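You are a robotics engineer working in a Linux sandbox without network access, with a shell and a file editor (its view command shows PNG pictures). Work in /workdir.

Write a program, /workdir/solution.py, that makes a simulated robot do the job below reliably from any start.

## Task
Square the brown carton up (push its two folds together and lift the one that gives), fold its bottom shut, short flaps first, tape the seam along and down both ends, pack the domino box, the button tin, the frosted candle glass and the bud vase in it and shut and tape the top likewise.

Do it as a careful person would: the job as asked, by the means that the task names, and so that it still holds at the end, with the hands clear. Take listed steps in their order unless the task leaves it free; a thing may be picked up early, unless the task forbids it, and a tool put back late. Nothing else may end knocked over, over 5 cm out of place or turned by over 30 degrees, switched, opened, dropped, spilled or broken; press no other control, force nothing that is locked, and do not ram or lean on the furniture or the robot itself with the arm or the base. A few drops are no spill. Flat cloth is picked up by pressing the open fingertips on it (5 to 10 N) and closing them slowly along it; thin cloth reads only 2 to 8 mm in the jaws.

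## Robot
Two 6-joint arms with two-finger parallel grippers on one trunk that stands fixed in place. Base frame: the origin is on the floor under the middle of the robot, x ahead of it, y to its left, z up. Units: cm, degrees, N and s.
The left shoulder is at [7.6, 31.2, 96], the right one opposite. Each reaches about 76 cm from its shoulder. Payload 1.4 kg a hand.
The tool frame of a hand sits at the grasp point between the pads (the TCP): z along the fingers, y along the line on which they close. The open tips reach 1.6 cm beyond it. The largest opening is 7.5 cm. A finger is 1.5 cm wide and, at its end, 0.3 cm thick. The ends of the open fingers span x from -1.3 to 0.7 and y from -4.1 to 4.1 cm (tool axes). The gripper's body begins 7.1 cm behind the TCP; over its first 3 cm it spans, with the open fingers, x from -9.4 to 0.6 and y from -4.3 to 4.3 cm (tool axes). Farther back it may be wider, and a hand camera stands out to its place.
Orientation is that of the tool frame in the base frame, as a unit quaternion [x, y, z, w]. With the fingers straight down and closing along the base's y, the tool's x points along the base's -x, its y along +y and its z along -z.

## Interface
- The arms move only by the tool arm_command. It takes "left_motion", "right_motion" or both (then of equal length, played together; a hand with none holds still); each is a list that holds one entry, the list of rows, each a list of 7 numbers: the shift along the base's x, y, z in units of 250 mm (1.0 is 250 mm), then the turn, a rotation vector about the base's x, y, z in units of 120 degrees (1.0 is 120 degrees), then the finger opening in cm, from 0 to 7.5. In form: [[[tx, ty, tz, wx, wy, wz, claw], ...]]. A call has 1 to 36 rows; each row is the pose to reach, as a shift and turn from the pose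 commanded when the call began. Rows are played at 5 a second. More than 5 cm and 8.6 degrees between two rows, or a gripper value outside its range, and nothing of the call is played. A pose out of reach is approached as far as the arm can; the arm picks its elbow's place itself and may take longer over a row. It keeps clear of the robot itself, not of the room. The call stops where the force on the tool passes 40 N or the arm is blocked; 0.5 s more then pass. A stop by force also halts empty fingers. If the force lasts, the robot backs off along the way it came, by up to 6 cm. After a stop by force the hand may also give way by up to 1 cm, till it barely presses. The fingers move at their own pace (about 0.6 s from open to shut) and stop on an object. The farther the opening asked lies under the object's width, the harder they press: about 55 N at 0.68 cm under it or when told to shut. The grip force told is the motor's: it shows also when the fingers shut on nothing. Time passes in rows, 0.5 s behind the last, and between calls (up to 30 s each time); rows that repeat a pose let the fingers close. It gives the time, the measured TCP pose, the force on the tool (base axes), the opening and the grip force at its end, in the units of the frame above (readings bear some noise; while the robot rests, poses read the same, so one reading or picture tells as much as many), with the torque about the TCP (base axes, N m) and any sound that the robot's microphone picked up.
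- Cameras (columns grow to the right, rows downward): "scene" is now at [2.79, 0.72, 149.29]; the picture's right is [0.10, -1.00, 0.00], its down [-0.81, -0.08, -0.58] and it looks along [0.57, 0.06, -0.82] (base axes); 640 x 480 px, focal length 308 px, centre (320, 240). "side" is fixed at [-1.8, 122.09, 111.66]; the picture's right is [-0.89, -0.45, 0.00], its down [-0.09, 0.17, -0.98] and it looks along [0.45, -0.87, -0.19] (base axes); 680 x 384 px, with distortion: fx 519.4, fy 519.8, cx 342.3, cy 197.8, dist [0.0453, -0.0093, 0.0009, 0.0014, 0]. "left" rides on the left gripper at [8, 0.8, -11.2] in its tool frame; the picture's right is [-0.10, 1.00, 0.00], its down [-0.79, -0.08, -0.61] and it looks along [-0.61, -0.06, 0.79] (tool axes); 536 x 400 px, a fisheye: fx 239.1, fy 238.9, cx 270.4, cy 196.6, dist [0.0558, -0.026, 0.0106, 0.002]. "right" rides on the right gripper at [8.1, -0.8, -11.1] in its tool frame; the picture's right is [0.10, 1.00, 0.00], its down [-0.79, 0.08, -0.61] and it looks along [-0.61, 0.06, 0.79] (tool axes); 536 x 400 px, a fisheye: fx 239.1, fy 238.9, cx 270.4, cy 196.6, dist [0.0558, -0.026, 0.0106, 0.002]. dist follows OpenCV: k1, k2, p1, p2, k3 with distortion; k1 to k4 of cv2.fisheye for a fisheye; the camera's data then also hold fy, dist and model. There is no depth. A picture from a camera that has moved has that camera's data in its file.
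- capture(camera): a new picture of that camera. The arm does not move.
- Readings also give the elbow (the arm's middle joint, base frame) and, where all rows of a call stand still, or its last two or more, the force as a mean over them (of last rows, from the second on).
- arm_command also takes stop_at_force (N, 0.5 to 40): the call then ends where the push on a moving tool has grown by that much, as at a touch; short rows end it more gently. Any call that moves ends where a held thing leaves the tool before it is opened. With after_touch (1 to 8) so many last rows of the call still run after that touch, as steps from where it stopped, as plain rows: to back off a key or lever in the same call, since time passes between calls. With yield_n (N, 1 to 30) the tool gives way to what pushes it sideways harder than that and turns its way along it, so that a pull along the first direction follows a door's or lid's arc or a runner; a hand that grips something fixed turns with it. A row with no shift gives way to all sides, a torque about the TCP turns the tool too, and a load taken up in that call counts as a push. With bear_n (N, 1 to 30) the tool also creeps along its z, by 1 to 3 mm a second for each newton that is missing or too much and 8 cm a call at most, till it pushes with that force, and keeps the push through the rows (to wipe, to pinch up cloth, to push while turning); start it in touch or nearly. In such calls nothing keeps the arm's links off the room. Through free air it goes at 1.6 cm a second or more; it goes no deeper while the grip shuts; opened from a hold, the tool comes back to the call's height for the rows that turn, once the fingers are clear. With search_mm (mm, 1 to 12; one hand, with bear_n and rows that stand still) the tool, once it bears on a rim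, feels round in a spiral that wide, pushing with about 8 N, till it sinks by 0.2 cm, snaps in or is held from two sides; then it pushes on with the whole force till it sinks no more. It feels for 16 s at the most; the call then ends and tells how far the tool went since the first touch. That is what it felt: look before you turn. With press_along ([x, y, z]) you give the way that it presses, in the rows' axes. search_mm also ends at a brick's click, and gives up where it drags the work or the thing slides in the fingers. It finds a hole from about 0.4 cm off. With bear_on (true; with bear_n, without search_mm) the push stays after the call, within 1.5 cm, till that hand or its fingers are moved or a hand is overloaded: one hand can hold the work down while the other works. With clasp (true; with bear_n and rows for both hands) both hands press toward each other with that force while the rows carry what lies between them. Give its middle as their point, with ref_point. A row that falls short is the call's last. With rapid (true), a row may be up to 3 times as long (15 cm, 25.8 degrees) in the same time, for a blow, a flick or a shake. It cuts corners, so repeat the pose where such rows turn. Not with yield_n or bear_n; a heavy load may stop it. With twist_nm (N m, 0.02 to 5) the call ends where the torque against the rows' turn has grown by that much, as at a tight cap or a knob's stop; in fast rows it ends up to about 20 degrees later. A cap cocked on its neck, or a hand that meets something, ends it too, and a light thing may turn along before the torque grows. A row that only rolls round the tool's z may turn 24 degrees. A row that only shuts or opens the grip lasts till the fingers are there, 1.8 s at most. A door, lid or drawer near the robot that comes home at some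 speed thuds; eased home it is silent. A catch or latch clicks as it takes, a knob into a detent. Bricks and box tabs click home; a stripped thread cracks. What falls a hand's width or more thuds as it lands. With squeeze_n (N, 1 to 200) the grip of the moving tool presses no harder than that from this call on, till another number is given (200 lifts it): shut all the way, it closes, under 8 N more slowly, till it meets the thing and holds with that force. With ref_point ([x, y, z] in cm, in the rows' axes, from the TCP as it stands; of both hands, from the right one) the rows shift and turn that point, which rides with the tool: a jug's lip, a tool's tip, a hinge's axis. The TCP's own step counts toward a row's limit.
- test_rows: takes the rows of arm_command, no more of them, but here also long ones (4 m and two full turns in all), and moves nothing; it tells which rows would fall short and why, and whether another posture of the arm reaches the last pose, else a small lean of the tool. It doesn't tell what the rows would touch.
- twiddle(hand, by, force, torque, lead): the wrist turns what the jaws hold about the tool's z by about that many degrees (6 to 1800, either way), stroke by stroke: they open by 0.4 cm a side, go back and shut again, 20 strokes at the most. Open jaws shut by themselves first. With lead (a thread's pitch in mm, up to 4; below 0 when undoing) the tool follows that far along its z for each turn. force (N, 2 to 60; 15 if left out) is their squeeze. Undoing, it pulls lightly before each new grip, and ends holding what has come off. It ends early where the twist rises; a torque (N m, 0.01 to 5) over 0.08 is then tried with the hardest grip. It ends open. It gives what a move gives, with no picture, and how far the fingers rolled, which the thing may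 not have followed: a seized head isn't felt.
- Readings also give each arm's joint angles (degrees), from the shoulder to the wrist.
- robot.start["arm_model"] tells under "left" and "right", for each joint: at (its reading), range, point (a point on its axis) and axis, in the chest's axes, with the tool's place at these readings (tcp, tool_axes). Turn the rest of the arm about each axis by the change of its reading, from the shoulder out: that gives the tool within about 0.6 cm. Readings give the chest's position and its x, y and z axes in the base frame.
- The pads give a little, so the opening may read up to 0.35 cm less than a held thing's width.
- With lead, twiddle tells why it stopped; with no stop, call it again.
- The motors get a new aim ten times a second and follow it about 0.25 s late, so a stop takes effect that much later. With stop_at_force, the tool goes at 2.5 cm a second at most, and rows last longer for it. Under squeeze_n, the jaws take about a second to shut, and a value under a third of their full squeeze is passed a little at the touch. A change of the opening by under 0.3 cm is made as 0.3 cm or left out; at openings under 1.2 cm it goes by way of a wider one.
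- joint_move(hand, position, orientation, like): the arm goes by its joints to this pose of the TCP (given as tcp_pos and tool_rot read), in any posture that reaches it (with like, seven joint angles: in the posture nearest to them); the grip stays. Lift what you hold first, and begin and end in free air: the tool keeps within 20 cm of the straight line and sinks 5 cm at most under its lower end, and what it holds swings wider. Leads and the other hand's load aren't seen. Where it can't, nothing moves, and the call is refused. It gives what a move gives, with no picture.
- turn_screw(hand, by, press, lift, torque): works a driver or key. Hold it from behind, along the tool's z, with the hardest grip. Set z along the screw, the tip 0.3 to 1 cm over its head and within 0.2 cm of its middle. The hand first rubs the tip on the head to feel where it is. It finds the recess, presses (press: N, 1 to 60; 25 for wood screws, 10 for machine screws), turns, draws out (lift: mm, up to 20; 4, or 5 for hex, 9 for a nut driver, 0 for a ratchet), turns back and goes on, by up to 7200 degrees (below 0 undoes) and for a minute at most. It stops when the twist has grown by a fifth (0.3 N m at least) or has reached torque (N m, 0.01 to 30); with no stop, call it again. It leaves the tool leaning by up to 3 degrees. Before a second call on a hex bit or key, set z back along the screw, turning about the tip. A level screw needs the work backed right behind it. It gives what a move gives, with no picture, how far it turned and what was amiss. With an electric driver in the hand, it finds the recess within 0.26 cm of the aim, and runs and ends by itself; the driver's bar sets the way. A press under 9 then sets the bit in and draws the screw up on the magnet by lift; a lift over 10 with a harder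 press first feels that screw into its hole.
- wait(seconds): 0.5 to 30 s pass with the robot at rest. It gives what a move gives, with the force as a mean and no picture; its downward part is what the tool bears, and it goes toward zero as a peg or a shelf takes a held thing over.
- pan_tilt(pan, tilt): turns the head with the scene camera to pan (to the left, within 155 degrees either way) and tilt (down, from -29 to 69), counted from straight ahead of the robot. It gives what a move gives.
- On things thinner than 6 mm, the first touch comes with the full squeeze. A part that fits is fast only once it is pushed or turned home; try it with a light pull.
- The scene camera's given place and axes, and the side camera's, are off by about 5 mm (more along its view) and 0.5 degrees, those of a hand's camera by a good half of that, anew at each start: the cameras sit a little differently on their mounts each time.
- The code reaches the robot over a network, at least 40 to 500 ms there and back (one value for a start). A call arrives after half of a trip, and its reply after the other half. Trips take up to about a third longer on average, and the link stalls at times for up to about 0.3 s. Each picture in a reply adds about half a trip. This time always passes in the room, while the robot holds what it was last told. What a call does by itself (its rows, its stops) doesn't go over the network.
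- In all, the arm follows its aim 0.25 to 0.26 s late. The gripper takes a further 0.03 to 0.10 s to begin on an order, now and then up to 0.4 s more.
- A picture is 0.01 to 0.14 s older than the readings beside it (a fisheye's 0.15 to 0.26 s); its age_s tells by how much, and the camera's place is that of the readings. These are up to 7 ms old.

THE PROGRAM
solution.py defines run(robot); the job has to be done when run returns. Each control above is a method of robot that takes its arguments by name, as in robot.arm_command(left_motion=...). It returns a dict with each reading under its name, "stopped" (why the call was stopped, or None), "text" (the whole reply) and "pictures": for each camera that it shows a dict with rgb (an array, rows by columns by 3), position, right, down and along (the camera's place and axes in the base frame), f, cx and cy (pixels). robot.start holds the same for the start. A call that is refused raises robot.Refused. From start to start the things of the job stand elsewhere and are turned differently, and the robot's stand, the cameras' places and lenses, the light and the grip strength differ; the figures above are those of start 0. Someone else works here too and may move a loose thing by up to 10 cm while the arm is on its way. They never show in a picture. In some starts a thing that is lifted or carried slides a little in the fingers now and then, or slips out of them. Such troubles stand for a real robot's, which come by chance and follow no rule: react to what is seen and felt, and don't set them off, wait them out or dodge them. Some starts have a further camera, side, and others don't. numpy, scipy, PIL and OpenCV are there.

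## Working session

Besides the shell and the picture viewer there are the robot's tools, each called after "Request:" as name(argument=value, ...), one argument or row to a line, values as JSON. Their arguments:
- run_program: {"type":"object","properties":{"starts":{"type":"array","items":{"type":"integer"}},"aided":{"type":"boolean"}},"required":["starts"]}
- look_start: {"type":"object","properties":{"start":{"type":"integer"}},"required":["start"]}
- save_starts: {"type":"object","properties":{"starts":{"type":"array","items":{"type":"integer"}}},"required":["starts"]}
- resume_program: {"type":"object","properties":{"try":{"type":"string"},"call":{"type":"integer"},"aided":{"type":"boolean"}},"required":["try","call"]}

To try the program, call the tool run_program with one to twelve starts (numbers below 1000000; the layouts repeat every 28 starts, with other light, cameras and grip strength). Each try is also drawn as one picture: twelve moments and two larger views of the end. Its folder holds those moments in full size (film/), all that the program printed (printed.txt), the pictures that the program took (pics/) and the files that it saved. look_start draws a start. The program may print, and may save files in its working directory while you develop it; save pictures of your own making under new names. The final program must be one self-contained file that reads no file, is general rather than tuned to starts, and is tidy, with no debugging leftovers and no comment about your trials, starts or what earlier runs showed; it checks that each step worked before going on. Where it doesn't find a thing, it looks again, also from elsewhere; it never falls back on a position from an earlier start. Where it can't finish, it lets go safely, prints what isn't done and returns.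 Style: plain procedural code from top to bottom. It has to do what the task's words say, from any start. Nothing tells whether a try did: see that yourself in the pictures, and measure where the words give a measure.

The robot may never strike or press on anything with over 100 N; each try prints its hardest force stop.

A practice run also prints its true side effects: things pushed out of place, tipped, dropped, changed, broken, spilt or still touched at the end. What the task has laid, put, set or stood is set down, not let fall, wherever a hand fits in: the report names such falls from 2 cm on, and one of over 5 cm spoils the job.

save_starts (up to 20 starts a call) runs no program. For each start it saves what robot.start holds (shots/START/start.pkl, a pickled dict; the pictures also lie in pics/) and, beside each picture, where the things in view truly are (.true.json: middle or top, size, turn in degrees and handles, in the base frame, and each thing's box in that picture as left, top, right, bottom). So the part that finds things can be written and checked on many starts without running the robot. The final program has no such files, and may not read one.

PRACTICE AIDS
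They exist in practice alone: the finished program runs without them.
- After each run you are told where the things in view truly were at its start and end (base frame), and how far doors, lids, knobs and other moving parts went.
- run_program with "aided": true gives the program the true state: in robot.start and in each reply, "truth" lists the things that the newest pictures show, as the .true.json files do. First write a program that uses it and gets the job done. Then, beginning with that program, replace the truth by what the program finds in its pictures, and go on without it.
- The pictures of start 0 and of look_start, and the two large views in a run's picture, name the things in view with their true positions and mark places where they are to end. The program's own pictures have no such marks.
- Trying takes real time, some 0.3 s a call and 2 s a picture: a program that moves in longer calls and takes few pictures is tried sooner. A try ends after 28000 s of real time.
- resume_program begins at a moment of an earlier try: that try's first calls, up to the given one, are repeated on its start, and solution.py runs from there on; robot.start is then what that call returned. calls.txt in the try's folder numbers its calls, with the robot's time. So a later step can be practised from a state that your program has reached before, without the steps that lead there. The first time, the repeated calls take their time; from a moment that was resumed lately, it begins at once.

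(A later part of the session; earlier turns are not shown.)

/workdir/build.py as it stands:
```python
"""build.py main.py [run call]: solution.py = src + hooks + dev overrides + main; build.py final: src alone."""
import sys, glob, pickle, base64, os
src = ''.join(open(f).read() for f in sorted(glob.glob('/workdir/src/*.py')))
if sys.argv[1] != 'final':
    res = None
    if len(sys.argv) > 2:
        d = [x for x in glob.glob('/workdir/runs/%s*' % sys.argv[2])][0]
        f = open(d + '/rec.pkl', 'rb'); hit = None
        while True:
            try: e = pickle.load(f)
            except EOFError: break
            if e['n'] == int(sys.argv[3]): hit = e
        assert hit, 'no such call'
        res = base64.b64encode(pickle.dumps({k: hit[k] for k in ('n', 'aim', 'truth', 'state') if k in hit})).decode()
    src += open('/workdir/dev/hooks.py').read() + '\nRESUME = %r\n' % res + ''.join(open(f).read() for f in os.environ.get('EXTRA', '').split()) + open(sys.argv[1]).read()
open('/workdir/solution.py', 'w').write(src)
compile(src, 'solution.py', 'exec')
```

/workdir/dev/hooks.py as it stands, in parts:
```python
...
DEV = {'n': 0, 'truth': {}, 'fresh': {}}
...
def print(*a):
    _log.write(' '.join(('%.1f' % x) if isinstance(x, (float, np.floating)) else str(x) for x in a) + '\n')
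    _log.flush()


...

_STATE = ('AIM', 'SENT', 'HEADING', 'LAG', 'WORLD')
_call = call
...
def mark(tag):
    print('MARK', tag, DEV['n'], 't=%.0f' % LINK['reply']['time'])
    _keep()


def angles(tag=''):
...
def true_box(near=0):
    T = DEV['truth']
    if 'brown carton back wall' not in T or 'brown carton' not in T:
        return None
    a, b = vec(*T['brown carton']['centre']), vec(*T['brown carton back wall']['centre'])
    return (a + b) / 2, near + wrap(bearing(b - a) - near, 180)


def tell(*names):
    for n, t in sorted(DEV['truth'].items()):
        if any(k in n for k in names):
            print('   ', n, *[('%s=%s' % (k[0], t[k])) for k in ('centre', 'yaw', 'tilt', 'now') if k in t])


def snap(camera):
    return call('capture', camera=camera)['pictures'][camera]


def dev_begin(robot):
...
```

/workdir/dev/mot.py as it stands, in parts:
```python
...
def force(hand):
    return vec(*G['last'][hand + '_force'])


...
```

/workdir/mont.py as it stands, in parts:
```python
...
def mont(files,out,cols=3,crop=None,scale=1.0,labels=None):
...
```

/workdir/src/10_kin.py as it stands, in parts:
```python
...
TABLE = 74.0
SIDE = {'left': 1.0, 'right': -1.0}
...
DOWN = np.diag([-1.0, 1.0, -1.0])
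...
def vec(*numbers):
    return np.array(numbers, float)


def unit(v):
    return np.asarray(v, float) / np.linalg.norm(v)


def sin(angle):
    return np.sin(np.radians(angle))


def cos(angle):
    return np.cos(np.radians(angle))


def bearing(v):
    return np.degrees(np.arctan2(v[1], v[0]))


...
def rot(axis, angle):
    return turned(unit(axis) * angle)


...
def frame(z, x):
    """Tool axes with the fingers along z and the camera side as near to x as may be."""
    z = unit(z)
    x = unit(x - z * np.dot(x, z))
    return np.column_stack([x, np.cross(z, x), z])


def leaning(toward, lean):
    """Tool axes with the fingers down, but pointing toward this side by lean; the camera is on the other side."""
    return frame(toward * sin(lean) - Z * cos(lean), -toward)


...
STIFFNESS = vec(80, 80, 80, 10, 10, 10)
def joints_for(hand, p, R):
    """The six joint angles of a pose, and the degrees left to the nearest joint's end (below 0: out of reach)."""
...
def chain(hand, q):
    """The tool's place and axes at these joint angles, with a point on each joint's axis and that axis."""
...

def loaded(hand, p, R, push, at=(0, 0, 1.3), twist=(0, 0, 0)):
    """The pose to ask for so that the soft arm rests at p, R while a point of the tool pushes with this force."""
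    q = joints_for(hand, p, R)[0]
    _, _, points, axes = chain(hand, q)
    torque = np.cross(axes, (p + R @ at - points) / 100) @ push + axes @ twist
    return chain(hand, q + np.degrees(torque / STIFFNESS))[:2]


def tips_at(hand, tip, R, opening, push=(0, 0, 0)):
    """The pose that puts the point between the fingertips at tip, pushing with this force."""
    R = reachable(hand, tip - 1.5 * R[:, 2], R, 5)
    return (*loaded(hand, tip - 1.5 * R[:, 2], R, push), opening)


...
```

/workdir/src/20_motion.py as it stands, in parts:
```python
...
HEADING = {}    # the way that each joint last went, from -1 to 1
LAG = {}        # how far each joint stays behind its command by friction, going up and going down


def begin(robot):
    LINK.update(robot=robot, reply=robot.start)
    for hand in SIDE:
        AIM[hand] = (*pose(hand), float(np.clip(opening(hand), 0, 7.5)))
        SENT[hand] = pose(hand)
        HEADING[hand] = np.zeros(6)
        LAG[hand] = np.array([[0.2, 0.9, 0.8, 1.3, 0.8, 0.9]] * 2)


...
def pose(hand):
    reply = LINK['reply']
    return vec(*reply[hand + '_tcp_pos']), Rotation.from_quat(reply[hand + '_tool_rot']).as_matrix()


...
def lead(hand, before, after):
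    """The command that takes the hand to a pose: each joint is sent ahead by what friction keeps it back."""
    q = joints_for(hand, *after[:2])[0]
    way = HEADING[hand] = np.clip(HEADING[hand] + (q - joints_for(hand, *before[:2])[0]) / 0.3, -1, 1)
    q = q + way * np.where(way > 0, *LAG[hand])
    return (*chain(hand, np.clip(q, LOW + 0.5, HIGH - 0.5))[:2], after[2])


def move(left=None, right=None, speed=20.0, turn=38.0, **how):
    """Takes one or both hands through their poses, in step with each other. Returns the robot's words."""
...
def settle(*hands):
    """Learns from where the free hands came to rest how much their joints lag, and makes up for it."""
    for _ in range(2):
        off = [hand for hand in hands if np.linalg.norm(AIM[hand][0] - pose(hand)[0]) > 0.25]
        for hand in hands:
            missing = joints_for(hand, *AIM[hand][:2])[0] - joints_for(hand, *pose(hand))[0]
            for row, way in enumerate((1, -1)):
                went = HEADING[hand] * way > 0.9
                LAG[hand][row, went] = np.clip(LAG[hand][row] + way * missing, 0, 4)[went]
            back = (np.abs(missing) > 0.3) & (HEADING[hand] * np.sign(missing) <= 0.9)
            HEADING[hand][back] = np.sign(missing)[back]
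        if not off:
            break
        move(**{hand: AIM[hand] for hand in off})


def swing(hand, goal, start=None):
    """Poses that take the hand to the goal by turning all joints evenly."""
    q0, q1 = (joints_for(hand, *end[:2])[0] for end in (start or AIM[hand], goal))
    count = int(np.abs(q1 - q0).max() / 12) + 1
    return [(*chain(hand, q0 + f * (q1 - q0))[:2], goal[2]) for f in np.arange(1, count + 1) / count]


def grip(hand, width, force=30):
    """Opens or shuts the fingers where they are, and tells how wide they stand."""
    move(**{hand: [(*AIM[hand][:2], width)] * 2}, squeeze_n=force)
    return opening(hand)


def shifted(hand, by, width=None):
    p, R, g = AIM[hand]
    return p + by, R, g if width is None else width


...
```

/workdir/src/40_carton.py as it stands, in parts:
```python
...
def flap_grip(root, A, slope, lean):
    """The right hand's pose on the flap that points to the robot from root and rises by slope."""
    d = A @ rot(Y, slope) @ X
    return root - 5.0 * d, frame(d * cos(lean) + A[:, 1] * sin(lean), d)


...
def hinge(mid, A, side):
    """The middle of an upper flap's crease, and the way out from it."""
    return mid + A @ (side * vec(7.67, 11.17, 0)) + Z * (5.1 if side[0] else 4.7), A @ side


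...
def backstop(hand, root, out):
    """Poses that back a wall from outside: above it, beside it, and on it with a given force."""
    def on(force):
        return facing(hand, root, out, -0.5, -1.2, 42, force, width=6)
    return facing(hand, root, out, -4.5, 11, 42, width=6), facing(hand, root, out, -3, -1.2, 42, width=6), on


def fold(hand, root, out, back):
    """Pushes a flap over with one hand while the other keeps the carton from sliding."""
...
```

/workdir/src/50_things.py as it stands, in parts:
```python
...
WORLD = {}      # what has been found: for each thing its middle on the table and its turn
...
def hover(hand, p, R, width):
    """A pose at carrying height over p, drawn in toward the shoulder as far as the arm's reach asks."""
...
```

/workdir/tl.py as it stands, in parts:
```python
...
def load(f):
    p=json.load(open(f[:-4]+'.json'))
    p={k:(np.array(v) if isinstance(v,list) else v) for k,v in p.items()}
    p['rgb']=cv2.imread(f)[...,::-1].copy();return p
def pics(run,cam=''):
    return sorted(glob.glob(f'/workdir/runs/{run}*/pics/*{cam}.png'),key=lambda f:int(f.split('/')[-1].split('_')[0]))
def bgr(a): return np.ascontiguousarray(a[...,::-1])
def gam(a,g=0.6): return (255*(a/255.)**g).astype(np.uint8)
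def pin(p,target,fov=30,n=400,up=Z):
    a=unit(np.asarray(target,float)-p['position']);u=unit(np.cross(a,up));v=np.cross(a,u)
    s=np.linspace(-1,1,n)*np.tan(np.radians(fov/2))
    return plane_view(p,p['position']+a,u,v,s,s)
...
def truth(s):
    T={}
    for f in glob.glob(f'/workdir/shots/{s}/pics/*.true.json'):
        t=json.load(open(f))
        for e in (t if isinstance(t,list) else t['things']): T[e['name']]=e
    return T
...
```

```bash
cd /workdir; ./lg 070 . 150 | grep -E "ROLL|wall" | head -60; ./lg 081 . 190 | grep REP
```

```text
ROLL [-15 0.5 84 0 0 ] -> [-0.1 -15.9 1.7] th 82 b [0 0 0] []
ROLL [-14 0 84 0 0] -> [-0.3 -14 -1.5] th 85 b [0.2 0 0 ] []
ROLL [-12.6 0 84 8 0 ] -> [0.3 -11.1 -0.6] th 87 b [0.1 0 0 ] []
ROLL [-12.6 1 84 8 0 ] -> [0.1 -10.5 -0.4] th 88 b [0 0 0] []
ROLL [-12.6 2 84 8 0 ] -> [0 -10.5 1.2] th 88 b [0 0 0] ['heard: rip']
ROLL [-12.6 3 84 8 0 ] -> [0 -10.4 2.9] th 87 b [0 0 0] []
ROLL [-12.6 2.5 84 2 0 ] -> [0.2 -11.8 3.5] th 85 b [-0.1 0 0 ] []
ROLL [-12.6 3.8 83 2 0 ] -> [0.2 -12 3.7] th 84 b [-0.2 0 0 ] []
ROLL [-12.6 4.6 83 2 0 ] -> [0.2 -12 4.2] th 84 b [-0.2 0 0 ] []
ROLL [-12.6 5.4 83 2 0 ] -> [0.1 -11.7 5.9] th 84 b [-0.3 0 0 ] []
ROLL [-12.6 6.2 83 2 0 ] -> [0 -10.7 8 ] th 84 b [-0.3 0 0 ] []
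ROLL [-10 6.9 80 0 1 ] -> [0.1 -9.6 6.7] th 81 b [-0.3 -0.2 0 ] ['heard: rip']
ROLL [-9.6 6.7 76 0 6 ] -> [-0.1 -9.7 6.5] th 77 b [-0.3 -0.2 0 ] []
ROLL [-9.3 6.7 74 0 11 ] -> [-0.2 -9.5 6.3] th 75 b [-0.2 -0.1 0 ] []
ROLL [-2 6.7 70 0 11 ] -> [-0.4 -3.1 6.4] th 70 b [0 0.6 0 ] []
 wall 87.5 bot FBLR 90 90 91 90 top 1 - 0 - C [46.4, -8.8, 86.6] -15.0 90 I [48.4, -1.4, 91.1] -15.0
 wall 87.5 bot FBLR 90 90 91 90 top - 0 0 - C [46.4, -8.8, 86.6] -15.0 90 I [48.4, -1.4, 91.1] -15.0
ROLL [4 6.7 52 0 11 ] -> [-0.2 4.6 6.3] th 53 b [0.1 0.2 0 ] ['heard: snap']
ROLL [9.5 6.7 42 0 10 ] -> [-0.1 9.8 6.3] th 43 b [0.1 0 0 ] []
ROLL [10.6 6.7 40 0 6 ] -> [0 10.6 6.5] th 41 b [0.2 0.1 0 ] []
ROLL [12.8 6.7 40 0 3 ] -> [-0.1 13.8 4.9] th 42 b [0.2 -0.5 0 ] []
ROLL [12.8 3.4 38 0 0 ] -> [0.7 12.9 4.1] th 39 b [-0.1 -0.5 -0.4] []
ROLL [12.8 3.4 38 0 0 ] -> [1.1 12.9 4.6] th 39 b [-0.6 -0.5 -1.1] []
ROLL [12.8 3.4 38 0 0 ] -> [0.6 12.8 3.7] th 39 b [-0.8 -0.5 -1.3] []
ROLL [12.6 3.2 38 -8 0 ] -> [0.2 11.2 4.7] th 36 b [-0.9 -0.5 -2.2] ['heard: rip']
ROLL [12.6 1.5 38 -8 0 ] -> [-0.1 11.2 2 ] th 36 b [-0.9 -0.5 -2.5] ['heard: rip']
ROLL [12.6 0 38 -8 0 ] -> [-0.1 11.1 0.1] th 36 b [-0.8 -0.5 -2.6] []
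ROLL [12.6 0.3 46 -7 0 ] -> [-0.3 10.7 -0.5] th 42 b [-0.7 -0.5 -2.6] []
ROLL [12.6 0.3 52 -7 0 ] -> [0.8 10.7 0.2] th 47 b [-1 -0.5 -2.6] ['heard: snap']
ROLL [16 2 50 0 0] -> [0.8 15.5 2.6] th 48 b [-0.3 0 0 ] []
ROLL [18 12 60 0 0] -> [1 17.3 13.8] th 58 b [-0.7 0 0 ] []
 wall 92.4 bot FBLR 90 90 90 90 top - 0 - - C [47.7, -9.1, 86.6] -15.0 90 I [49.7, -1.7, 91.1] -15.0
REP 304.3 [49 -1.5 86.6] [0 0 -15] [-11.1 10.3 -0.9] [-14.8 5.8 0.4] [-14.9 -6.3 -0.5] [-11.1 -10.8 -1.5] [1 -2 2] [-1 -2 4]
REP 307.3 [50.2 -1.9 86.7] [0 0 -14] [-8.5 7.6 0.4] [-12.7 3.3 1.3] [-12.6 -2.9 1.8] [-8.7 -7.3 0.8] [0 -8 0] [5 8 -1]
REP 308.7 [49.8 -1.9 89.2] [2 16 -14] [-8.3 7.6 0.5] [-12.6 3.4 0.5] [-12.8 -2.8 1.1] [-8.8 -7.3 0.9] [-2 -4 0] [5 9 -3]
REP 310.2 [49.5 -2 90.5] [4 33 -13] [-8.4 7.7 0.6] [-12.6 3.4 0.6] [-12.8 -2.7 0.9] [-8.9 -7.3 0.8] [-5 -1 3] [-4 3 3]
REP 311.7 [46.1 -1 90.4] [9 67 -11] [-8.5 7.7 0.6] [-12.5 3.4 -0.8] [-12.5 -2.7 -0.8] [-8.8 -7.3 0.5] [-3 -5 0] [0 5 1]
REP 313.1 [44.4 -1 89.2] [11 86 -11] [-8.6 7.7 0.6] [-12.5 3.4 -0.8] [-12.4 -2.8 -1 ] [-8.6 -7.3 0.3] [-3 -5 1] [-1 5 1]
REP 314.6 [44.8 -1.7 86.8] [7 84 -12] [-9 7.6 0.6] [-12.8 2.9 0.7] [-12.5 -3.3 0.8] [-8.3 -7.5 0.3] [-2 -6 1] [0 5 2]
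REP 316.2 [43.8 -1.6 85.6] [9 90 -11] [-8.2 7.7 0.4] [-12.2 3.2 0.3] [-12.4 -3.1 0.2] [-8.2 -7.4 0.2] [-1 -7 -1] [3 10 -3]
REP 319.6 [44.2 -1.4 85.4] [11 89 -10] [-15.4 14.6 0.7] [-19.1 10.2 -0.6] [-20.3 -8.6 -1.2] [-16.5 -13 0 ] [1 1 3] [-1 -2 1]
```

```bash
cd /workdir; grep TRY runs/074_*/log.txt; ls runs/070_*/pics | tail -8; ./py -c "print(1)" 2>/dev/null; cat py; cat vw.py zv.py; cat mont.py; cat > /tmp/a.py <<'E'
from tl import *
ims=[load(f) for f in pics('066')[-7:]]
print([f[-14:] for f in pics('066')[-7:]])
cv2.imwrite('v/a.png',bgr(np.hstack([cv2.resize(gam(p['rgb'],0.8),(560,420)) for p in ims[-6:-4]])))
E
./py /tmp/a.py
```

```text
TRY 12 55 0 1.2 [ 0.89 -3.87  6.24] tilt 86 [90.2, 90.3] [['rip'], ['rip'], ['snap']]
TRY 7 76 0 1.2 [1.33 2.51 6.74] tilt 85 [90.2, 90.3] [['rip'], ['rip'], ['snap']]
TRY 4 55 0 1.0 [ 1.53 10.16  6.96] tilt 85 [90.2, 90.3] [[], [], []]
146_scene.json
146_scene.png
147_scene.json
147_scene.png
164_scene.json
164_scene.png
187_scene.json
187_scene.png
1
#!/bin/bash
cd /workdir; PYTHONPATH=$PYTHONPATH:/workdir exec python "$@"
import sys,subprocess
from tl import *
# vw.py N [cols] [cam]: the last N pictures of the last run
r=subprocess.check_output(['bash','/workdir/last.sh']).decode().strip().split('/')[-1][:3]
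n=int(sys.argv[1]);cols=int(sys.argv[2]) if len(sys.argv)>2 else 2;cam=sys.argv[3] if len(sys.argv)>3 else ''
fs=pics(r,cam)[-n:]
mont([bgr(gam(load(f)['rgb'],0.7)) for f in fs],'v/a.png',cols,labels=[f.split('/')[-1] for f in fs])
import sys,subprocess
from tl import *
# zv.py N cam x y z fov [cols]: the last N pictures of a camera, zoomed on a point
r=subprocess.check_output(['bash','/workdir/last.sh']).decode().strip().split('/')[-1][:3]
n=int(sys.argv[1]);cam=sys.argv[2];t=[float(v) for v in sys.argv[3:6]];fov=float(sys.argv[6]);cols=int(sys.argv[7]) if len(sys.argv)>7 else 4
fs=pics(r,cam)[-n:]
mont([bgr(gam(pin(load(f),t,fov,300),0.7)) for f in fs],'v/a.png',cols,labels=[f.split('/')[-1] for f in fs])
import sys,cv2,numpy as np
def mont(files,out,cols=3,crop=None,scale=1.0,labels=None):
    ims=[]
    for i,f in enumerate(files):
        im=cv2.imread(f) if isinstance(f,str) else f
        if crop: im=im[crop[1]:crop[3],crop[0]:crop[2]]
        if scale!=1: im=cv2.resize(im,None,fx=scale,fy=scale,interpolation=cv2.INTER_CUBIC if scale>1 else cv2.INTER_AREA)
        im=im.copy()
        lab=labels[i] if labels else (f[-28:] if isinstance(f,str) else str(i))
        cv2.putText(im,lab,(3,14),0,0.45,(0,255,255),1)
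        ims.append(im)
    h=max(i.shape[0] for i in ims);w=max(i.shape[1] for i in ims)
    rows=(len(ims)+cols-1)//cols
    M=np.zeros((rows*h,cols*w,3),np.uint8)
    for k,im in enumerate(ims):
        r,c=divmod(k,cols);M[r*h:r*h+im.shape[0],c*w:c*w+im.shape[1]]=im
    cv2.imwrite(out,M)
['/151_scene.png', 's/154_left.png', '/156_scene.png', 's/161_left.png', '/162_scene.png', 's/167_left.png', '/168_scene.png']
```

View /workdir/v/a.png

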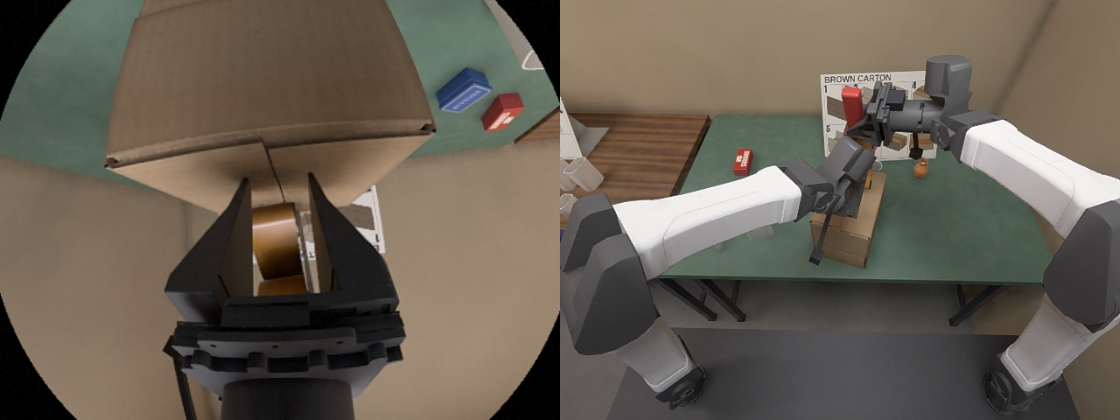

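```bash
cd /workdir; cat > /tmp/a.py <<'E'
from tl import *
fs=[glob.glob(f'shots/{s}/pics/*scene.png')[0] for s in (0,1,4,5,7,8,9,11,14,16,21,26)]
mont([cv2.imread(f)[60:400,60:580] for f in fs],'v/a.png',4,scale=0.72,labels=[f.split('/')[1] for f in fs])
E
./py /tmp/a.py
```

```text
(no output)
```

View /workdir/v/a.png

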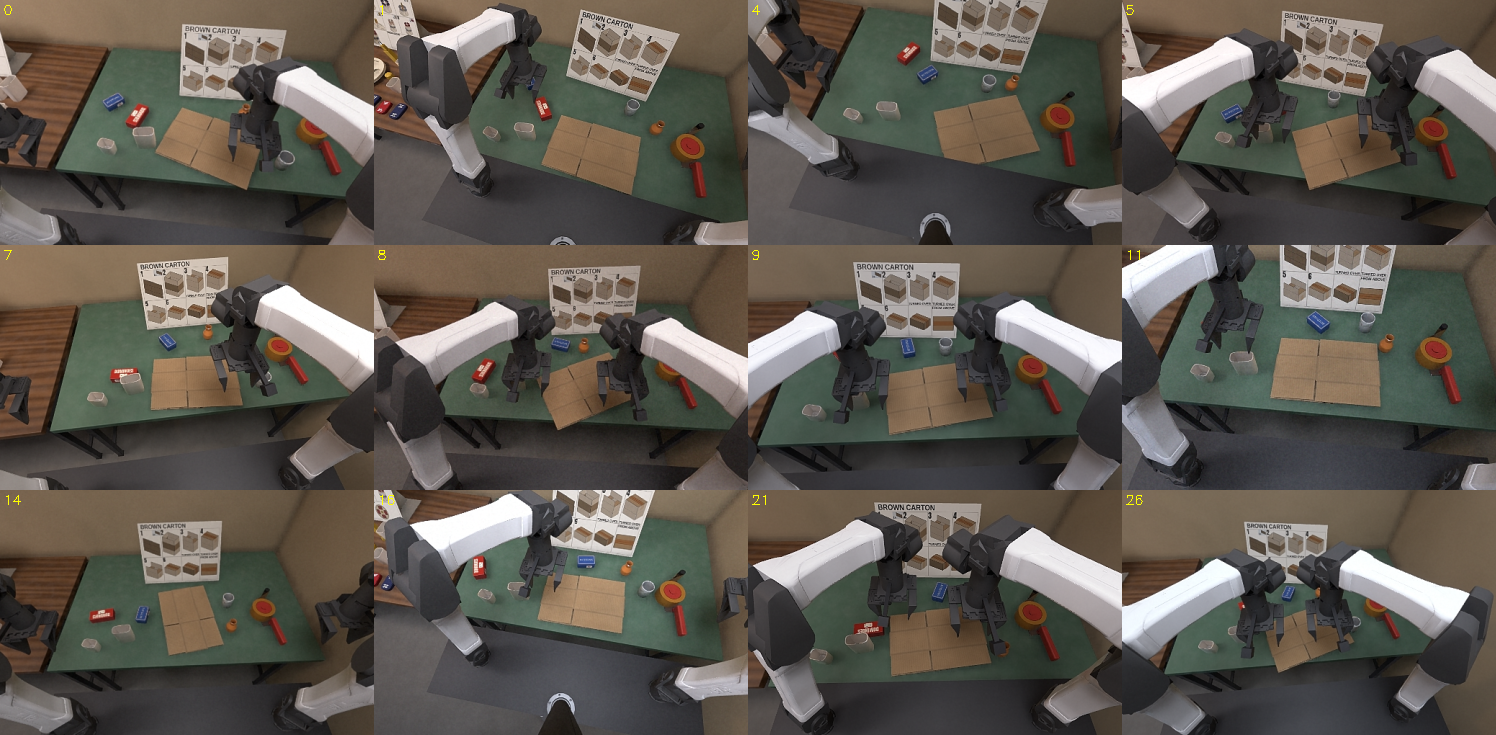

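```bash
cd /workdir; ls runs/070*/film runs/074*/film | head -40; cat > /tmp/a.py <<'E'
from tl import *
ims=[]
for r,k,t in (('070',-1,(49,-1.5,88)),('074',-1,(49,-1.5,88)),('081',-1,(44,-1,86)),('082',-1,(45,-5,80))):
    p=load(pics(r,'scene')[k]); ims.append(bgr(gam(pin(p,t,30,380),0.8)))
mont(ims,'v/a.png',4)
E
./py /tmp/a.py
```

```text
runs/070_start30/film:
00_190s.png
01_190s.png
02_191s.png
03_191s.png
04_201s.png
05_211s.png
06_223s.png
07_236s.png
08_249s.png
09_249s.png
10_253s.png
11_253s.png

runs/074_start30/film:
00_249s.png
01_249s.png
02_249s.png
03_249s.png
04_249s.png
05_253s.png
06_253s.png
07_268s.png
08_268s.png
09_280s.png
10_280s.png
11_280s.png
```

View /workdir/v/a.png

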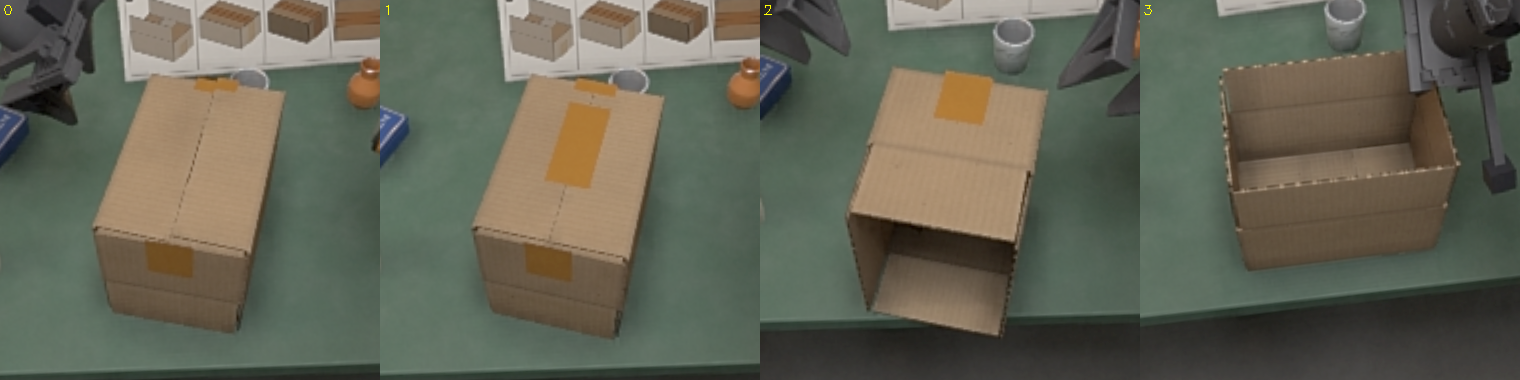

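```bash
cd /workdir; python - <<'E'
import re
s=open('src/20_motion.py').read()
s=s.replace('''LAG = {}        # how far each joint stays behind its command by friction, going up and going down
''','''LAG = {}        # how far each joint stays behind its command by friction, going up and going down
LOAD = {}       # the weight in the hand, and its place in the tool's axes
EMPTY = (0.0, np.zeros(3))
''')
s=s.replace('''        HEADING[hand] = np.zeros(6)
        LAG''','''        HEADING[hand], LOAD[hand] = np.zeros(6), EMPTY
        LAG''')
s=s.replace('''    """The command that takes the hand to a pose: each joint is sent ahead by what friction keeps it back."""''','''    """The command that takes the hand to a pose: each joint is sent ahead by what friction and load keep it back."""''')
s=s.replace('''    q = q + way * np.where(way > 0, *LAG[hand])
''','''    q = q + way * np.where(way > 0, *LAG[hand]) + bending(hand, q, LOAD[hand][0] * Z, LOAD[hand][1])
''')
s=s.replace('''                went = HEADING[hand] * way > 0.9
''','''                went = (HEADING[hand] * way > 0.9) & (LOAD[hand][0] == 0)
''')
s=s.replace('''def shifted(''','''def rest(*hands):
    """Takes the hands out to the sides, where they hide little."""
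    move(**{hand: swing(hand, (vec(31, 34 * SIDE[hand], 105), leaning(X, 20), 7.5)) for hand in hands}, speed=24)


def shifted(''')
open('src/20_motion.py','w').write(s)
s=open('src/10_kin.py').read()
a=s.index('def loaded('); b=s.index('def tips_at')
s=s[:a]+'''def bending(hand, q, push, at):
    """How far the soft joints give when a point of the tool pushes with this force."""
    p, R, points, axes = chain(hand, q)
    return np.degrees(np.cross(axes, (p + R @ at - points) / 100) @ push / STIFFNESS)


def loaded(hand, p, R, push, at=(0, 0, 1.3)):
    """The pose to ask for so that the arm rests at p, R while a point of the tool pushes with this force."""
    q = joints_for(hand, p, R)[0]
    return chain(hand, q + bending(hand, q, push, at))[:2]


'''+s[b:]
open('src/10_kin.py','w').write(s)
s=open('dev/hooks.py').read()
s=s.replace("_STATE = ('AIM', 'SENT', 'HEADING', 'LAG', 'WORLD')","_STATE = ('AIM', 'SENT', 'HEADING', 'LAG', 'WORLD', 'LOAD')")
open('dev/hooks.py','w').write(s)
E
cat > src/42_turn.py <<'E'


# ---------------------------------------------------------------- turning the carton over

def on_corner(hand, at, Q, pitch, gap, push):
    """The pose with the outer pad on a long wall, so far from the point at; the other finger is before the end wall."""
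    s = SIDE[hand]
    B = Q @ rot(Y, pitch) @ rot(Z, -42 * s)
    R = frame(B[:, 0], -B[:, 2])
    tip = at + s * gap * Q[:, 1]
    p = tip - 1.6 * B[:, 0] - 3.0 * s * B[:, 1]
    return (*loaded(hand, p, R, push * (0.1 * Z - s * Q[:, 1]), R.T @ (tip - p)), 6.0)


def tip_over(mid, A, to):
    """Lifts the near end of the bottom-up carton between both hands, and stands the carton on its far end."""
    Q = A @ rot(Z, -90)
    ahead = Q[:, 0]

    def go(*steps, **how):
        move(**{hand: [on_corner(hand, at, Q, *step) for at, *step in steps] for hand in SIDE}, **how)
    start, end = mid - 7.3 * ahead + 0.5 * Z, vec(*to[:2], TABLE + 18.7)
    move(**{hand: swing(hand, on_corner(hand, start - 3 * ahead + 12 * Z, Q, 45, 11, 0)) for hand in SIDE})
    go((start - 3 * ahead, 15, 10, 0), speed=12)
    go(*[(start + 0.5 * ahead, 12, gap, push) for gap, push in ((9, 0), (7.9, 0), (7.9, 4))], speed=4); body()
    for f, up in ((0.1, 4), (0.3, 7), (0.5, 8), (0.75, 6), (1, 2.5)):
        go((start + f * (end - start) + up * Z, 12 + 78 * f, 7.9, 4.5), speed=8, turn=25); body()
    go((end - 0.5 * Z, 90, 7.9, 4), speed=4); body()
    go((end, 90, 7.9, 0), (end + Z, 90, 10, 0), (end + 9 * Z, 70, 14, 0), speed=6); body()


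def set_upright(root, A, to):
    """Pinches the upper short flap of the carton that stands on its end, and sets the carton on its bottom."""
    p, R = flap_grip(root, A, 8, 35)
    back = p - 7 * R[:, 2]
    move(right=swing('right', (back + 6 * Z, R, 7.5)))
    move(right=[(back + 0.5 * Z, R, 7.5), (p + 0.5 * Z, R, 7.5)], speed=8); body()
    grip('right', 0); body()
    B, half = rot(Z, -90), rot(Z, (bearing(A[:, 0]) - 90) / 2)
    end = vec(*to[:2], TABLE + 10.05) + 11.17 * B[:, 0]
    steps = ((root + 5 * Z, A, 20), ((root + end) / 2 + 10 * Z, half, 60), (end + 6 * Z, B, 95))
    for step in steps:
        move(right=(*flap_grip(*step, 35), 0), speed=8, turn=30); body()
    move(right=(*flap_grip(end - 0.4 * Z, B, 92, 35), 0), speed=4); body()
    grip('right', 4)
    move(right=shifted('right', 8 * Z), speed=10); body()
E
cat > src/45_tape.py <<'E'


# ---------------------------------------------------------------- the tape gun

# Points in the gun's own axes: toward its nose, toward its roll, and up as it lies on the table.
BUTT = vec(-8.5, -1.72, -0.7)
HANDLE = vec(-5.3, -1.72, -0.7)
BALANCE = vec(3.0, -0.5, 0)
ROLLER = vec(14.1, -5.1, 0)
WORKING = rot(Y, -10) @ DOWN @ rot(Z, 180)      # the tool's axes in the working grip
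GUN_LEVEL = TABLE + 2.6


def gun_grasp(place, point, axes):
    B = rot(Z, place[1])
    return vec(*place[0][:2], GUN_LEVEL) + B @ point, B @ axes


def lift_gun(point, axes):
    p, R = gun_grasp(WORLD['tape gun'], point, axes)
    move(right=swing('right', hover('right', p, R, 6.5)) + [(p + 5 * Z, R, 6.5)])
    settle('right'); snap('right')
    move(right=(p, R, 6.5), speed=5)
    print('gun width', grip('right', 0, 200)); tell('gun')
    LOAD['right'] = (5.5, axes.T @ (BALANCE - point))
    move(right=[(p + up * Z, R, 0) for up in (0.5, 4)], speed=6); tell('gun')


def lay_gun(place, point, axes):
    p, R = gun_grasp(place, point, axes)
    move(right=(p + 3 * Z, R, 0), speed=10, turn=30)
    move(right=(p, R, 0), speed=4); tell('gun')
    LOAD['right'] = EMPTY
    move(right=(p, R, 0))
    grip('right', 6.5)
    move(right=[(p + 6 * Z, R, 6.5), hover('right', p, R, 6.5)], speed=15); tell('gun')
    WORLD['tape gun'] = place


def gun_at(mid, A, spot, tilt, ahead=0.0, down=0.0):
    """The pose with the roller at a spot (across, along, up) of the carton, pushing along the seam and down."""
    nose, roll = A @ vec(0, -cos(tilt), -sin(tilt)), A @ vec(0, -sin(tilt), cos(tilt))
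    B = np.column_stack([nose, roll, np.cross(nose, roll)])
    push = ahead * A[:, 1] - down * Z
    return (*loaded('right', mid + A @ spot + B @ (HANDLE - ROLLER), B @ WORKING, push, WORKING.T @ (ROLLER - HANDLE)), 0)


def roller_now(mid, A):
    p, R = pose('right')
    return A.T @ (p + R @ WORKING.T @ (ROLLER - HANDLE) - mid)


def pressing(mid, A, tip, out, down, width):
    """The left hand's pose on the carton's top, coming from the side out."""
    return tips_at('left', mid + A @ tip, leaning(-A @ out, 45), width, -down * Z)


def tape(mid, A):
    """Holds the flaps shut and runs the gun up the far end, along the seam and down the near end."""
    trim, aside = np.zeros(3), np.zeros(3)

    def go(along, up, tilt, ahead=0.0, down=0.0, free=(0, 0)):
        spot = vec(0, along, up) + aside
        words = move(right=gun_at(mid, A, spot + trim, tilt, ahead, down), speed=5, turn=20)
        at = roller_now(mid, A)
        trim[:] += np.clip(spot - at, -2, 2) * vec(0.4, *free) * vec(1, 0.6, 0.6)
        roll_log((along, up, tilt, ahead, down), at, trim, words)
        return at

    def hold(along, up, down, width):
        return pressing(mid, A, vec(0, along, up), Y, down, width)

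    def beside(across, up, down):
        return pressing(mid, A, vec(across, -2, up), X, down, 6)
    move(right=[shifted('right', 18 * Z)], speed=12)
    move(right=swing('right', gun_at(mid, A, vec(0, -15, 14), 80)), left=swing('left', hold(5, 16, 0, 6)), speed=12, turn=30)
    snap('scene')
    move(left=[hold(5, 9.5, 0, 6), hold(5, 7.5, 10, 6), hold(5, 6, 16, 5), hold(5, 6, 18, 4.5)], speed=6); angles()
    go(-10.5, 8.5, 80)
    go(-10.5, 8.0, 80)
    snap('left'); snap('scene'); mark('aim')
    aside[0] = true_aside(mid, A)
    go(-15, 7, 82)
    go(-14.5, 0, 84)
    go(-14, -0.5, 84, free=(0, 1))
    at, up = go(-12.6, -0.5, 84, 7), -0.5
    while at[2] < 2.2 and up < 8:
        up += 1
        at = go(-12.6, up, 84, 7)
    while at[2] < 5.8 and up < 12:
        at = go(-12.6, up, 83, 1.5)
        up += 0.8
    for _ in range(4):
        if go(-10.5, 6.9, 80, 0, 1, (1, 0))[1] > -10.9:
            break
    go(-10.2, 6.7, 76, 0, 8, (1, 0))
    go(-6, 6.7, 73, 0, 9, (1, 0))
    go(-2, 6.7, 70, 0, 9, (1, 0))
    snap('left'); snap('scene'); mark('half')
    move(left=[hold(5, 6, 0, 4.5), hold(7, 9, 0, 4.5)], speed=8); angles()
    move(left=[shifted('left', 12 * A[:, 0], 6), beside(13, 10, 0)])
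    move(left=[beside(5.5, 8, 0), beside(5.5, 6, 0), beside(5.5, 6, 22)], speed=6); angles()
    go(3, 6.7, 55, 0, 9, (1, 0))
    go(7, 6.7, 46, 0, 9, (1, 0))
    go(10.4, 6.7, 41, 0, 9, (1, 0))
    snap('scene')
    for _ in range(5):
        if go(12.8, 6.7, 40, 0, 2, (1, 0))[1] > 12.5:
            break
    for _ in range(5):
        if go(12.8, 3.8, 38, free=(0, 1))[2] < 4.4:
            break
    go(12.6, 3.6, 38, -7, 0, (0, 1))
    for up in (1.5, 0, 0, 0):
        if go(12.6, up, 38, -7, 0, (0, 1))[2] < 0.6:
            break
    for tilt in (45, 51):
        go(12.6, 0.3, tilt, -6)
    trim[:] = 0
    go(16, 2, 50)
    go(17, 12, 55)
    move(left=[beside(5.5, 6, 0), beside(9, 14, 0)], speed=8); angles()
E
cat >> dev/hooks.py <<'E'


def wall(n):
    return vec(*DEV['truth']['brown carton' + n]['centre'])


def box(near=0):
    snap('scene')
    mid, yaw = true_box(near)
    return mid, rot(Z, yaw)


def body():
    T = DEV['truth']
    m = (wall('') + wall(' back wall')) / 2
    y = unit(wall(' back wall') - wall(''))
    fresh = [n for n in ('left', 'right') if 'brown carton %s wall' % n in DEV['fresh']]
    x = unit(m - wall(' left wall')) if 'right' not in fresh else unit(wall(' right wall') - m)
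    print('    body', m, 'long', x.round(2).tolist(), 'across', y.round(2).tolist())


def roll_log(step, at, trim, words):
    print('ROLL', np.round(step, 1), '->', at, 'trim', trim, [t[7:] for t in words.split('\n') if 'heard' in t] or '')


def true_gun():
    t = DEV['truth']['red tape gun']
    return vec(*t['centre']), t['yaw']


def true_aside(mid, A):
    """How far the roller has to go across to be truly over the seam (from the gun's true centre and tilt)."""
    t = DEV['truth']['red tape gun']
    p, R = pose('right')
    centre = p - R @ WORKING.T @ HANDLE
    m = true_box(bearing(A[:, 0]))[0]
    off = (vec(*t['centre']) - centre) @ A[:, 0]
    lean = 90 - t['tilt']
    print('    gun', t, 'centre off', off, 'box off', (m - mid) @ A[:, 0], 'read w', (A.T @ R @ WORKING.T[:, 2]).round(3).tolist())
    return 0.0
E
cat > dev/main.py <<'E'
def run(robot):
    dev_begin(robot)
    mid, A = box(78)
    fold('right', *hinge(mid, A, -X), backstop('left', *hinge(mid, A, X)))
    mark('long 1')
    mid, A = box(78)
    fold('left', *hinge(mid, A, X), backstop('right', *hinge(mid, A, -X)))
    rest('left', 'right')
    box(); mark('long 2')
    home = WORLD['tape gun'] = true_gun()
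    tell('gun')
    butt = gun_grasp(home, BUTT, DOWN)[0] + vec(1, -8, 0)
    lift_gun(BUTT, DOWN)
    lay_gun((butt - rot(Z, 48) @ BUTT, 48), BUTT, DOWN)
    snap('scene'); WORLD['tape gun'] = true_gun()
    lift_gun(HANDLE, WORKING)
    mark('gun')
    tape(*box(78))
    mark('taped')
    move(right=swing('right', hover('right', *gun_grasp(WORLD['tape gun'], HANDLE, WORKING), 0)), speed=15, turn=35)
    lay_gun(WORLD['tape gun'], HANDLE, WORKING)
    rest('left', 'right')
    box(); mark('gun down')
E
grep -h "tape gun" shots/2/pics/*scene.true.json | head -3; python -c "
import json
t=json.load(open('shots/2/pics/000_scene.true.json'));t=t if isinstance(t,list) else t['things']
print([e for e in t if 'gun' in e['name']])" 2>&1 | cut -c1-600; python build.py dev/main.py 089 64; ls -d runs/089*
```

```text
[]
runs/089_start30
```

```bash
cd /workdir; cat > /tmp/a.py <<'E'
from tl import *
for s in (2,0,7):
    T=truth(s); print({k:v for k,v in T['red tape gun'].items()})
E
./py /tmp/a.py | cut -c1-500
```

```text
Traceback (most recent call last):
  File "/tmp/a.py", line 3, in <module>
    T=truth(s); print({k:v for k,v in T['red tape gun'].items()})
                                      ~^^^^^^^^^^^^^^^^
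KeyError: 'red tape gun'
```

Request:
resume_program(
  try="089_start30",
  call=64,
  aided=true,
)

```text
start 30: the program crashed; ended at 241 s after 74 calls; force stops 0; side effects: sold carton back bottom is still touched; sold carton front bottom is still touched; tape gun is still touched; picture: runs/090_start30/film.png
truly, at the start (base frame, cm): brown carton middle [45.9, 0.6, 74.2], turned -94.0 degrees; domino box middle [76.9, 38.0, 75.7], turned -177.0 degrees; brown carton inside top [41.4, 0.9, 81.8], turned -94.0 degrees; button tin middle [66.2, 24.9, 75.7], turned 152.0 degrees; frosted candle glass middle [71.4, -9.8, 77.2], turned 155.0 degrees; bud vase middle [73.3, -26.9, 77.6], turned -66.0 degrees; brown carton back bottom flap middle [35.9, -13.7, 75.1], turned to 0.0 degrees (shut 90.0, open 0.0); brown carton front bottom flap middle [37.0, 1.2, 74.2], turned to 0.0 degrees (shut 90.0, open 0.0); brown carton left bottom flap middle [37.6, 4.7, 74.8], turned to 0.0 degrees (shut 90.0, open 0.0); short shaker middle [42.5, 40.0, 76.7], turned -101.0 degrees; brown carton back wall middle [44.7, -14.4, 75.1], turned to 178.0 degrees (shut 90.0, open 0.0); brown carton left wall middle [46.1, 4.1, 74.8], turned to 2.0 degrees (shut 90.0, open 0.0); tall shaker middle [46.5, 26.0, 78.7], turned -81.0 degrees; brown carton back top flap middle [53.6, -15.0, 75.1], turned to 0.0 degrees (shut 90.0, open 0.0); brown carton front top flap middle [54.7, -0.1, 74.2], turned to 0.0 degrees (shut 90.0, open 0.0); brown carton left top flap middle [54.6, 3.4, 74.8], turned to 0.0 degrees (shut 90.0, open 0.0)
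truly, at the end (base frame, cm): brown carton middle [37.8, -4.9, 87.2], turned -15.0 degrees; domino box middle [76.9, 38.0, 75.7], turned -177.0 degrees; brown carton inside top [39.3, 2.5, 91.9], turned -15.0 degrees; button tin middle [66.2, 24.9, 75.7], turned 152.0 degrees; frosted candle glass middle [71.4, -9.8, 77.2], turned 155.0 degrees; bud vase middle [73.3, -26.9, 77.6], turned -66.0 degrees; brown carton left bottom flap middle [32.2, 4.3, 91.3], turned to 90.0 degrees (shut 90.0, open 0.0); red tape gun middle [47.9, -1.5, 105.9], turned -29.0 degrees; brown carton left wall middle [29.1, 5.3, 86.3], turned to 89.2 degrees (shut 90.0, open 0.0); brown carton back bottom flap middle [40.4, 6.2, 92.6], turned to 90.3 degrees (shut 90.0, open 0.0); brown carton front bottom flap middle [38.2, -1.2, 92.4], turned to 90.3 degrees (shut 90.0, open 0.0); brown carton back wall middle [41.8, 9.9, 87.7], turned to 90.9 degrees (shut 90.0, open 0.0); brown carton right bottom flap middle [46.4, 0.7, 92.9], turned to 90.1 degrees (shut 90.0, open 0.0); brown carton left top flap middle [29.9, 5.3, 77.8], turned to -0.6 degrees (shut 90.0, open 0.0); brown carton back top flap middle [42.8, 9.8, 78.8], turned to 1.2 degrees (shut 90.0, open 0.0); brown carton right wall middle [50.6, -0.3, 88.6], turned to 89.2 degrees (shut 90.0, open 0.0)
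truly, parts that move: brown carton back bottom flap turns from 90 (shut) to 0 (open) degrees: 0 at the start, -10.1 to 90.3 on the way, 90.3 at the end; brown carton front bottom flap turns from 90 (shut) to 0 (open) degrees: 0 at the start, -3.3 to 90.3 on the way, 90.3 at the end; brown carton left bottom flap turns from 90 (shut) to 0 (open) degrees: 0 at the start, 0 to 158.3 on the way, 90 at the end; brown carton back wall turns from 90 (shut) to 0 (open) degrees: 178 at the start, 87.5 to 178 on the way, 90.9 at the end; brown carton left wall turns from 90 (shut) to 0 (open) degrees: 2 at the start, 2 to 92.5 on the way, 89.2 at the end; brown carton back top flap turns from 90 (shut) to 0 (open) degrees: 0 at the start, -0.3 to 7.6 on the way, 1.2 at the end; brown carton front top flap turns from 90 (shut) to 0 (open) degrees: 0 at the start, -1.3 to 3.1 on the way, 2.2 at the end; brown carton left top flap turns from 90 (shut) to 0 (open) degrees: 0 at the start, -0.6 to 0 on the way, -0.6 at the end
Traceback (most recent call last):
  File "solution.py", line 915, in run
    tape(*box(78))
    ~~~~^^^^^^^^^^
  File "solution.py", line 645, in tape
    move(left=[hold(5, 6, 0, 4.5), hold(7, 9, 0, 4.5)], speed=8); angles()
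    ~~~~^^^^^^^^^^^^^^^^^^^^^^^^^^^^^^^^^^^^^^^^^^^^^^^^^^^^^^^^
  File "solution.py", line 804, in move
    return _move(*a, **kw)
  File "solution.py", line 264, in move
    raise Trouble('an arm was stopped on its way')
<run_path>.Trouble: an arm was stopped on its way
```

```bash
cd /workdir; ./lg 090 . 175 | sed -E 's/ top [-0-9 ]*\[/ [/' | awk '/MARK gun/{f=1} (f && !/^#[0-9]* t=.* R \[/ ) || (!f && !/^#/) || /reach/ {print}' | cut -c1-260; tail -1 runs/090*/log.txt | cut -c1-420
```

```text
 wall 87.6 bot 2 -2 83 85 [41.1 1.7 86.6] 74.2
 wall 88.5 bot 12 5 83 85 [41.3 2.2 86.7] 75.2
 wall 89.6 bot 24 5 84 85 [41.5 2.2 86.7] 76.1
 wall 90.1 bot 32 5 84 85 [41.5 2.2 86.6] 76.5
 wall 89.9 bot 54 5 87 87 [41.5 2.2 86.6] 76.5
 wall 89.8 bot 76 5 89 89 [41.5 2.2 86.6] 76.5
 wall 89.7 bot 90 5 90 90 [41.5 2.2 86.6] 76.4
 wall 89.0 bot 46 0 88 86 [41.5 2.5 86.6] 75.7
MARK long 1 75 t=146
 wall 89.0 bot 46 0 88 86 [41.5 2.5 86.6] 75.7
 wall 88.9 bot 46 12 88 86 [41.5 2.5 86.7] 75.3
 wall 88.9 bot 46 21 88 86 [41.5 2.6 86.8] 75.2
 wall 89.1 bot 46 28 87 86 [41.5 2.5 86.8] 75.7
 wall 89.7 bot 46 53 87 87 [41.5 2.5 86.6] 76.1
 wall 89.7 bot 46 72 88 89 [41.4 2.5 86.6] 75.7
 wall 89.7 bot 46 90 90 90 [41.4 2.4 86.6] 76.1
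 wall 89.6 bot 46 46 87 87 [41.4 2.5 86.6] 75.7
MARK long 2 88 t=166
 red tape gun c=[54.9, -40.8, 76.9] y=6.0 t=0
gun width 2.2
 red tape gun c=[54.9, -40.9, 76.9] y=6.0 t=0
 red tape gun c=[54.8, -40.8, 79.8] y=6.0 t=1
 red tape gun c=[52.6, -44.3, 77.6] y=49.0 t=1
 red tape gun c=[52.2, -44.2, 76.9] y=49.0 t=0
gun width 2.2
 red tape gun c=[52.1, -44.1, 76.9] y=50.0 t=0
 red tape gun c=[52.3, -44.2, 80.8] y=50.0 t=0
MARK gun 108 t=197
#114 t=214 | L [34.2 5 92.4] e[5 -4.3 6.1] F[2 0 -18] g4.52 
 wall 89.2 bot 90 89 90 90 [41.4 2.5 86.6] 75.7
ROLL [-10.5 8.5 80 0 0 ] -> [0.3 -10.8 8.9] trim [-0.1 0 0 ] 
ROLL [-10.5 8 80 0 0 ] -> [0.4 -10.9 8.6] trim [-0.3 0 0 ] 
MARK aim 118 t=216
 gun {'name': 'red tape gun', 'centre': [54.6, -1.1, 109.4], 'size': [30.7, 12.5, 5.8], 'yaw': -15.0, 'tilt': 90, 'foot_top_z': [93.2, 125.6], 'handles': [[51.3, -0.3, 118.3]]
ROLL [-15 7 82 0 0] -> [0.2 -15.8 8.1] trim [-0.4 0 0 ] 
ROLL [-14.5 0 84 0 0 ] -> [0 -15 1.4] trim [-0.3 0 0 ] 
ROLL [-14 -0.5 84 0 0 ] -> [0 -14.5 0.4] trim [-0.3 0 -0.5] 
ROLL [-12.6 -0.5 84 7 0 ] -> [-0.1 -11.4 -0.6] trim [-0.3 0 -0.5] 
ROLL [-12.6 0.5 84 7 0 ] -> [-0.1 -11.3 -0.1] trim [-0.2 0 -0.5] 
ROLL [-12.6 1.5 84 7 0 ] -> [-0.1 -11.2 0.6] trim [-0.2 0 -0.5] 
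ROLL [-12.6 2.5 84 7 0 ] -> [-0.2 -11.2 1.5] trim [-0.1 0 -0.5] ['rip']
ROLL [-12.6 3.5 84 7 0 ] -> [-0.1 -11.2 2.7] trim [-0.1 0 -0.5] ['rip']
ROLL [-12.6 3.5 83 1.5 0 ] -> [-0.1 -12.1 3.3] trim [0 0 -0.5] 
ROLL [-12.6 4.3 83 1.5 0 ] -> [-0.1 -12 3.4] trim [0 0 -0.5] 
ROLL [-12.6 5.1 83 1.5 0 ] -> [0.1 -12 4.4] trim [0 0 -0.5] 
ROLL [-12.6 5.9 83 1.5 0 ] -> [0.1 -12 5.2] trim [-0.1 0 -0.5] 
ROLL [-12.6 6.7 83 1.5 0 ] -> [-0.1 -11.8 6 ] trim [0 0 -0.5] 
ROLL [-10.5 6.9 80 0 1 ] -> [0.5 -10.8 7.1] trim [-0.2 0.2 -0.5] 
ROLL [-10.2 6.7 76 0 8 ] -> [-2.7 -11.9 2.6] trim [0.6 1.2 -0.5] ['rip']
ROLL [-6 6.7 73 0 9 ] -> [-3.4 -11 2.8] trim [1.4 2.4 -0.5] 
ROLL [-2 6.7 70 0 9 ] -> [-3.2 -8.8 4.7] trim [2.2 3.6 -0.5] 
MARK half 137 t=240
#138 t=241 | L [32.6 4.8 92.8] e[-1 0.3 -3.8] F[-6 5 16] g4.49 ['left hand out of reach, approached as far as the arm can: row 2 (row 2: the arm would meet the other arm; shor
#138 t=241 | L [32.6  4.8 92.8] e[-1.   0.3 -3.8] r[ 3.  6. -2.] F[-6.  5. 16.] g4.49  ['left hand out of reach, approached as far as the arm can: row 2 (row 2: the arm would meet the other arm; short by 1.7 cm and 4.0 degrees)']
```

```bash
cd /workdir; grep -A0 "gun {" runs/090*/log.txt | cut -c200-400; cat > /tmp/a.py <<'E'
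from tl import *
fs=pics('090')[-4:]
print(fs)
mont([bgr(gam(load(f)['rgb'],0.75)) if 'left' in f else bgr(gam(pin(load(f),(43,2,94),40,400),0.75)) for f in fs],'v/a.png',4,scale=0.72)
E
./py /tmp/a.py; ./lg 090 "MARK aim" 170 | grep -E "^#13[0-7]"
```

```text
 off 0.1 read w [-1.0, -0.002, -0.009]
['/workdir/runs/090_start30/pics/148_left.png', '/workdir/runs/090_start30/pics/149_scene.png', '/workdir/runs/090_start30/pics/168_left.png', '/workdir/runs/090_start30/pics/169_scene.png']
#130 t=232 | R [54.6 -0.2 111.4] e[1 -0.4 0.5] F[-2 -1 -1] g2.18 
#131 t=232 | R [54.5 -0.2 112.2] e[0.9 -0.4 0.5] F[-1 0 -1] g2.18 
#132 t=234 | R [51.7 0.8 113.4] e[0.1 0.3 1.6] F[0 -1 -1] g2.18 
#133 t=236 | R [51.7 -0.5 108.7] e[3 -0.6 3.2] F[-6 -1 -3] g2.18 ['heard: rip']
#134 t=238 | R [48.4 0.3 108.5] e[6.1 -1.6 4.4] F[-13 -3 -3] g2.21 
#135 t=240 | R [43.9 2 109.7] e[7.7 -1.9 6.3] F[-17 -4 -4] g2.24 
```

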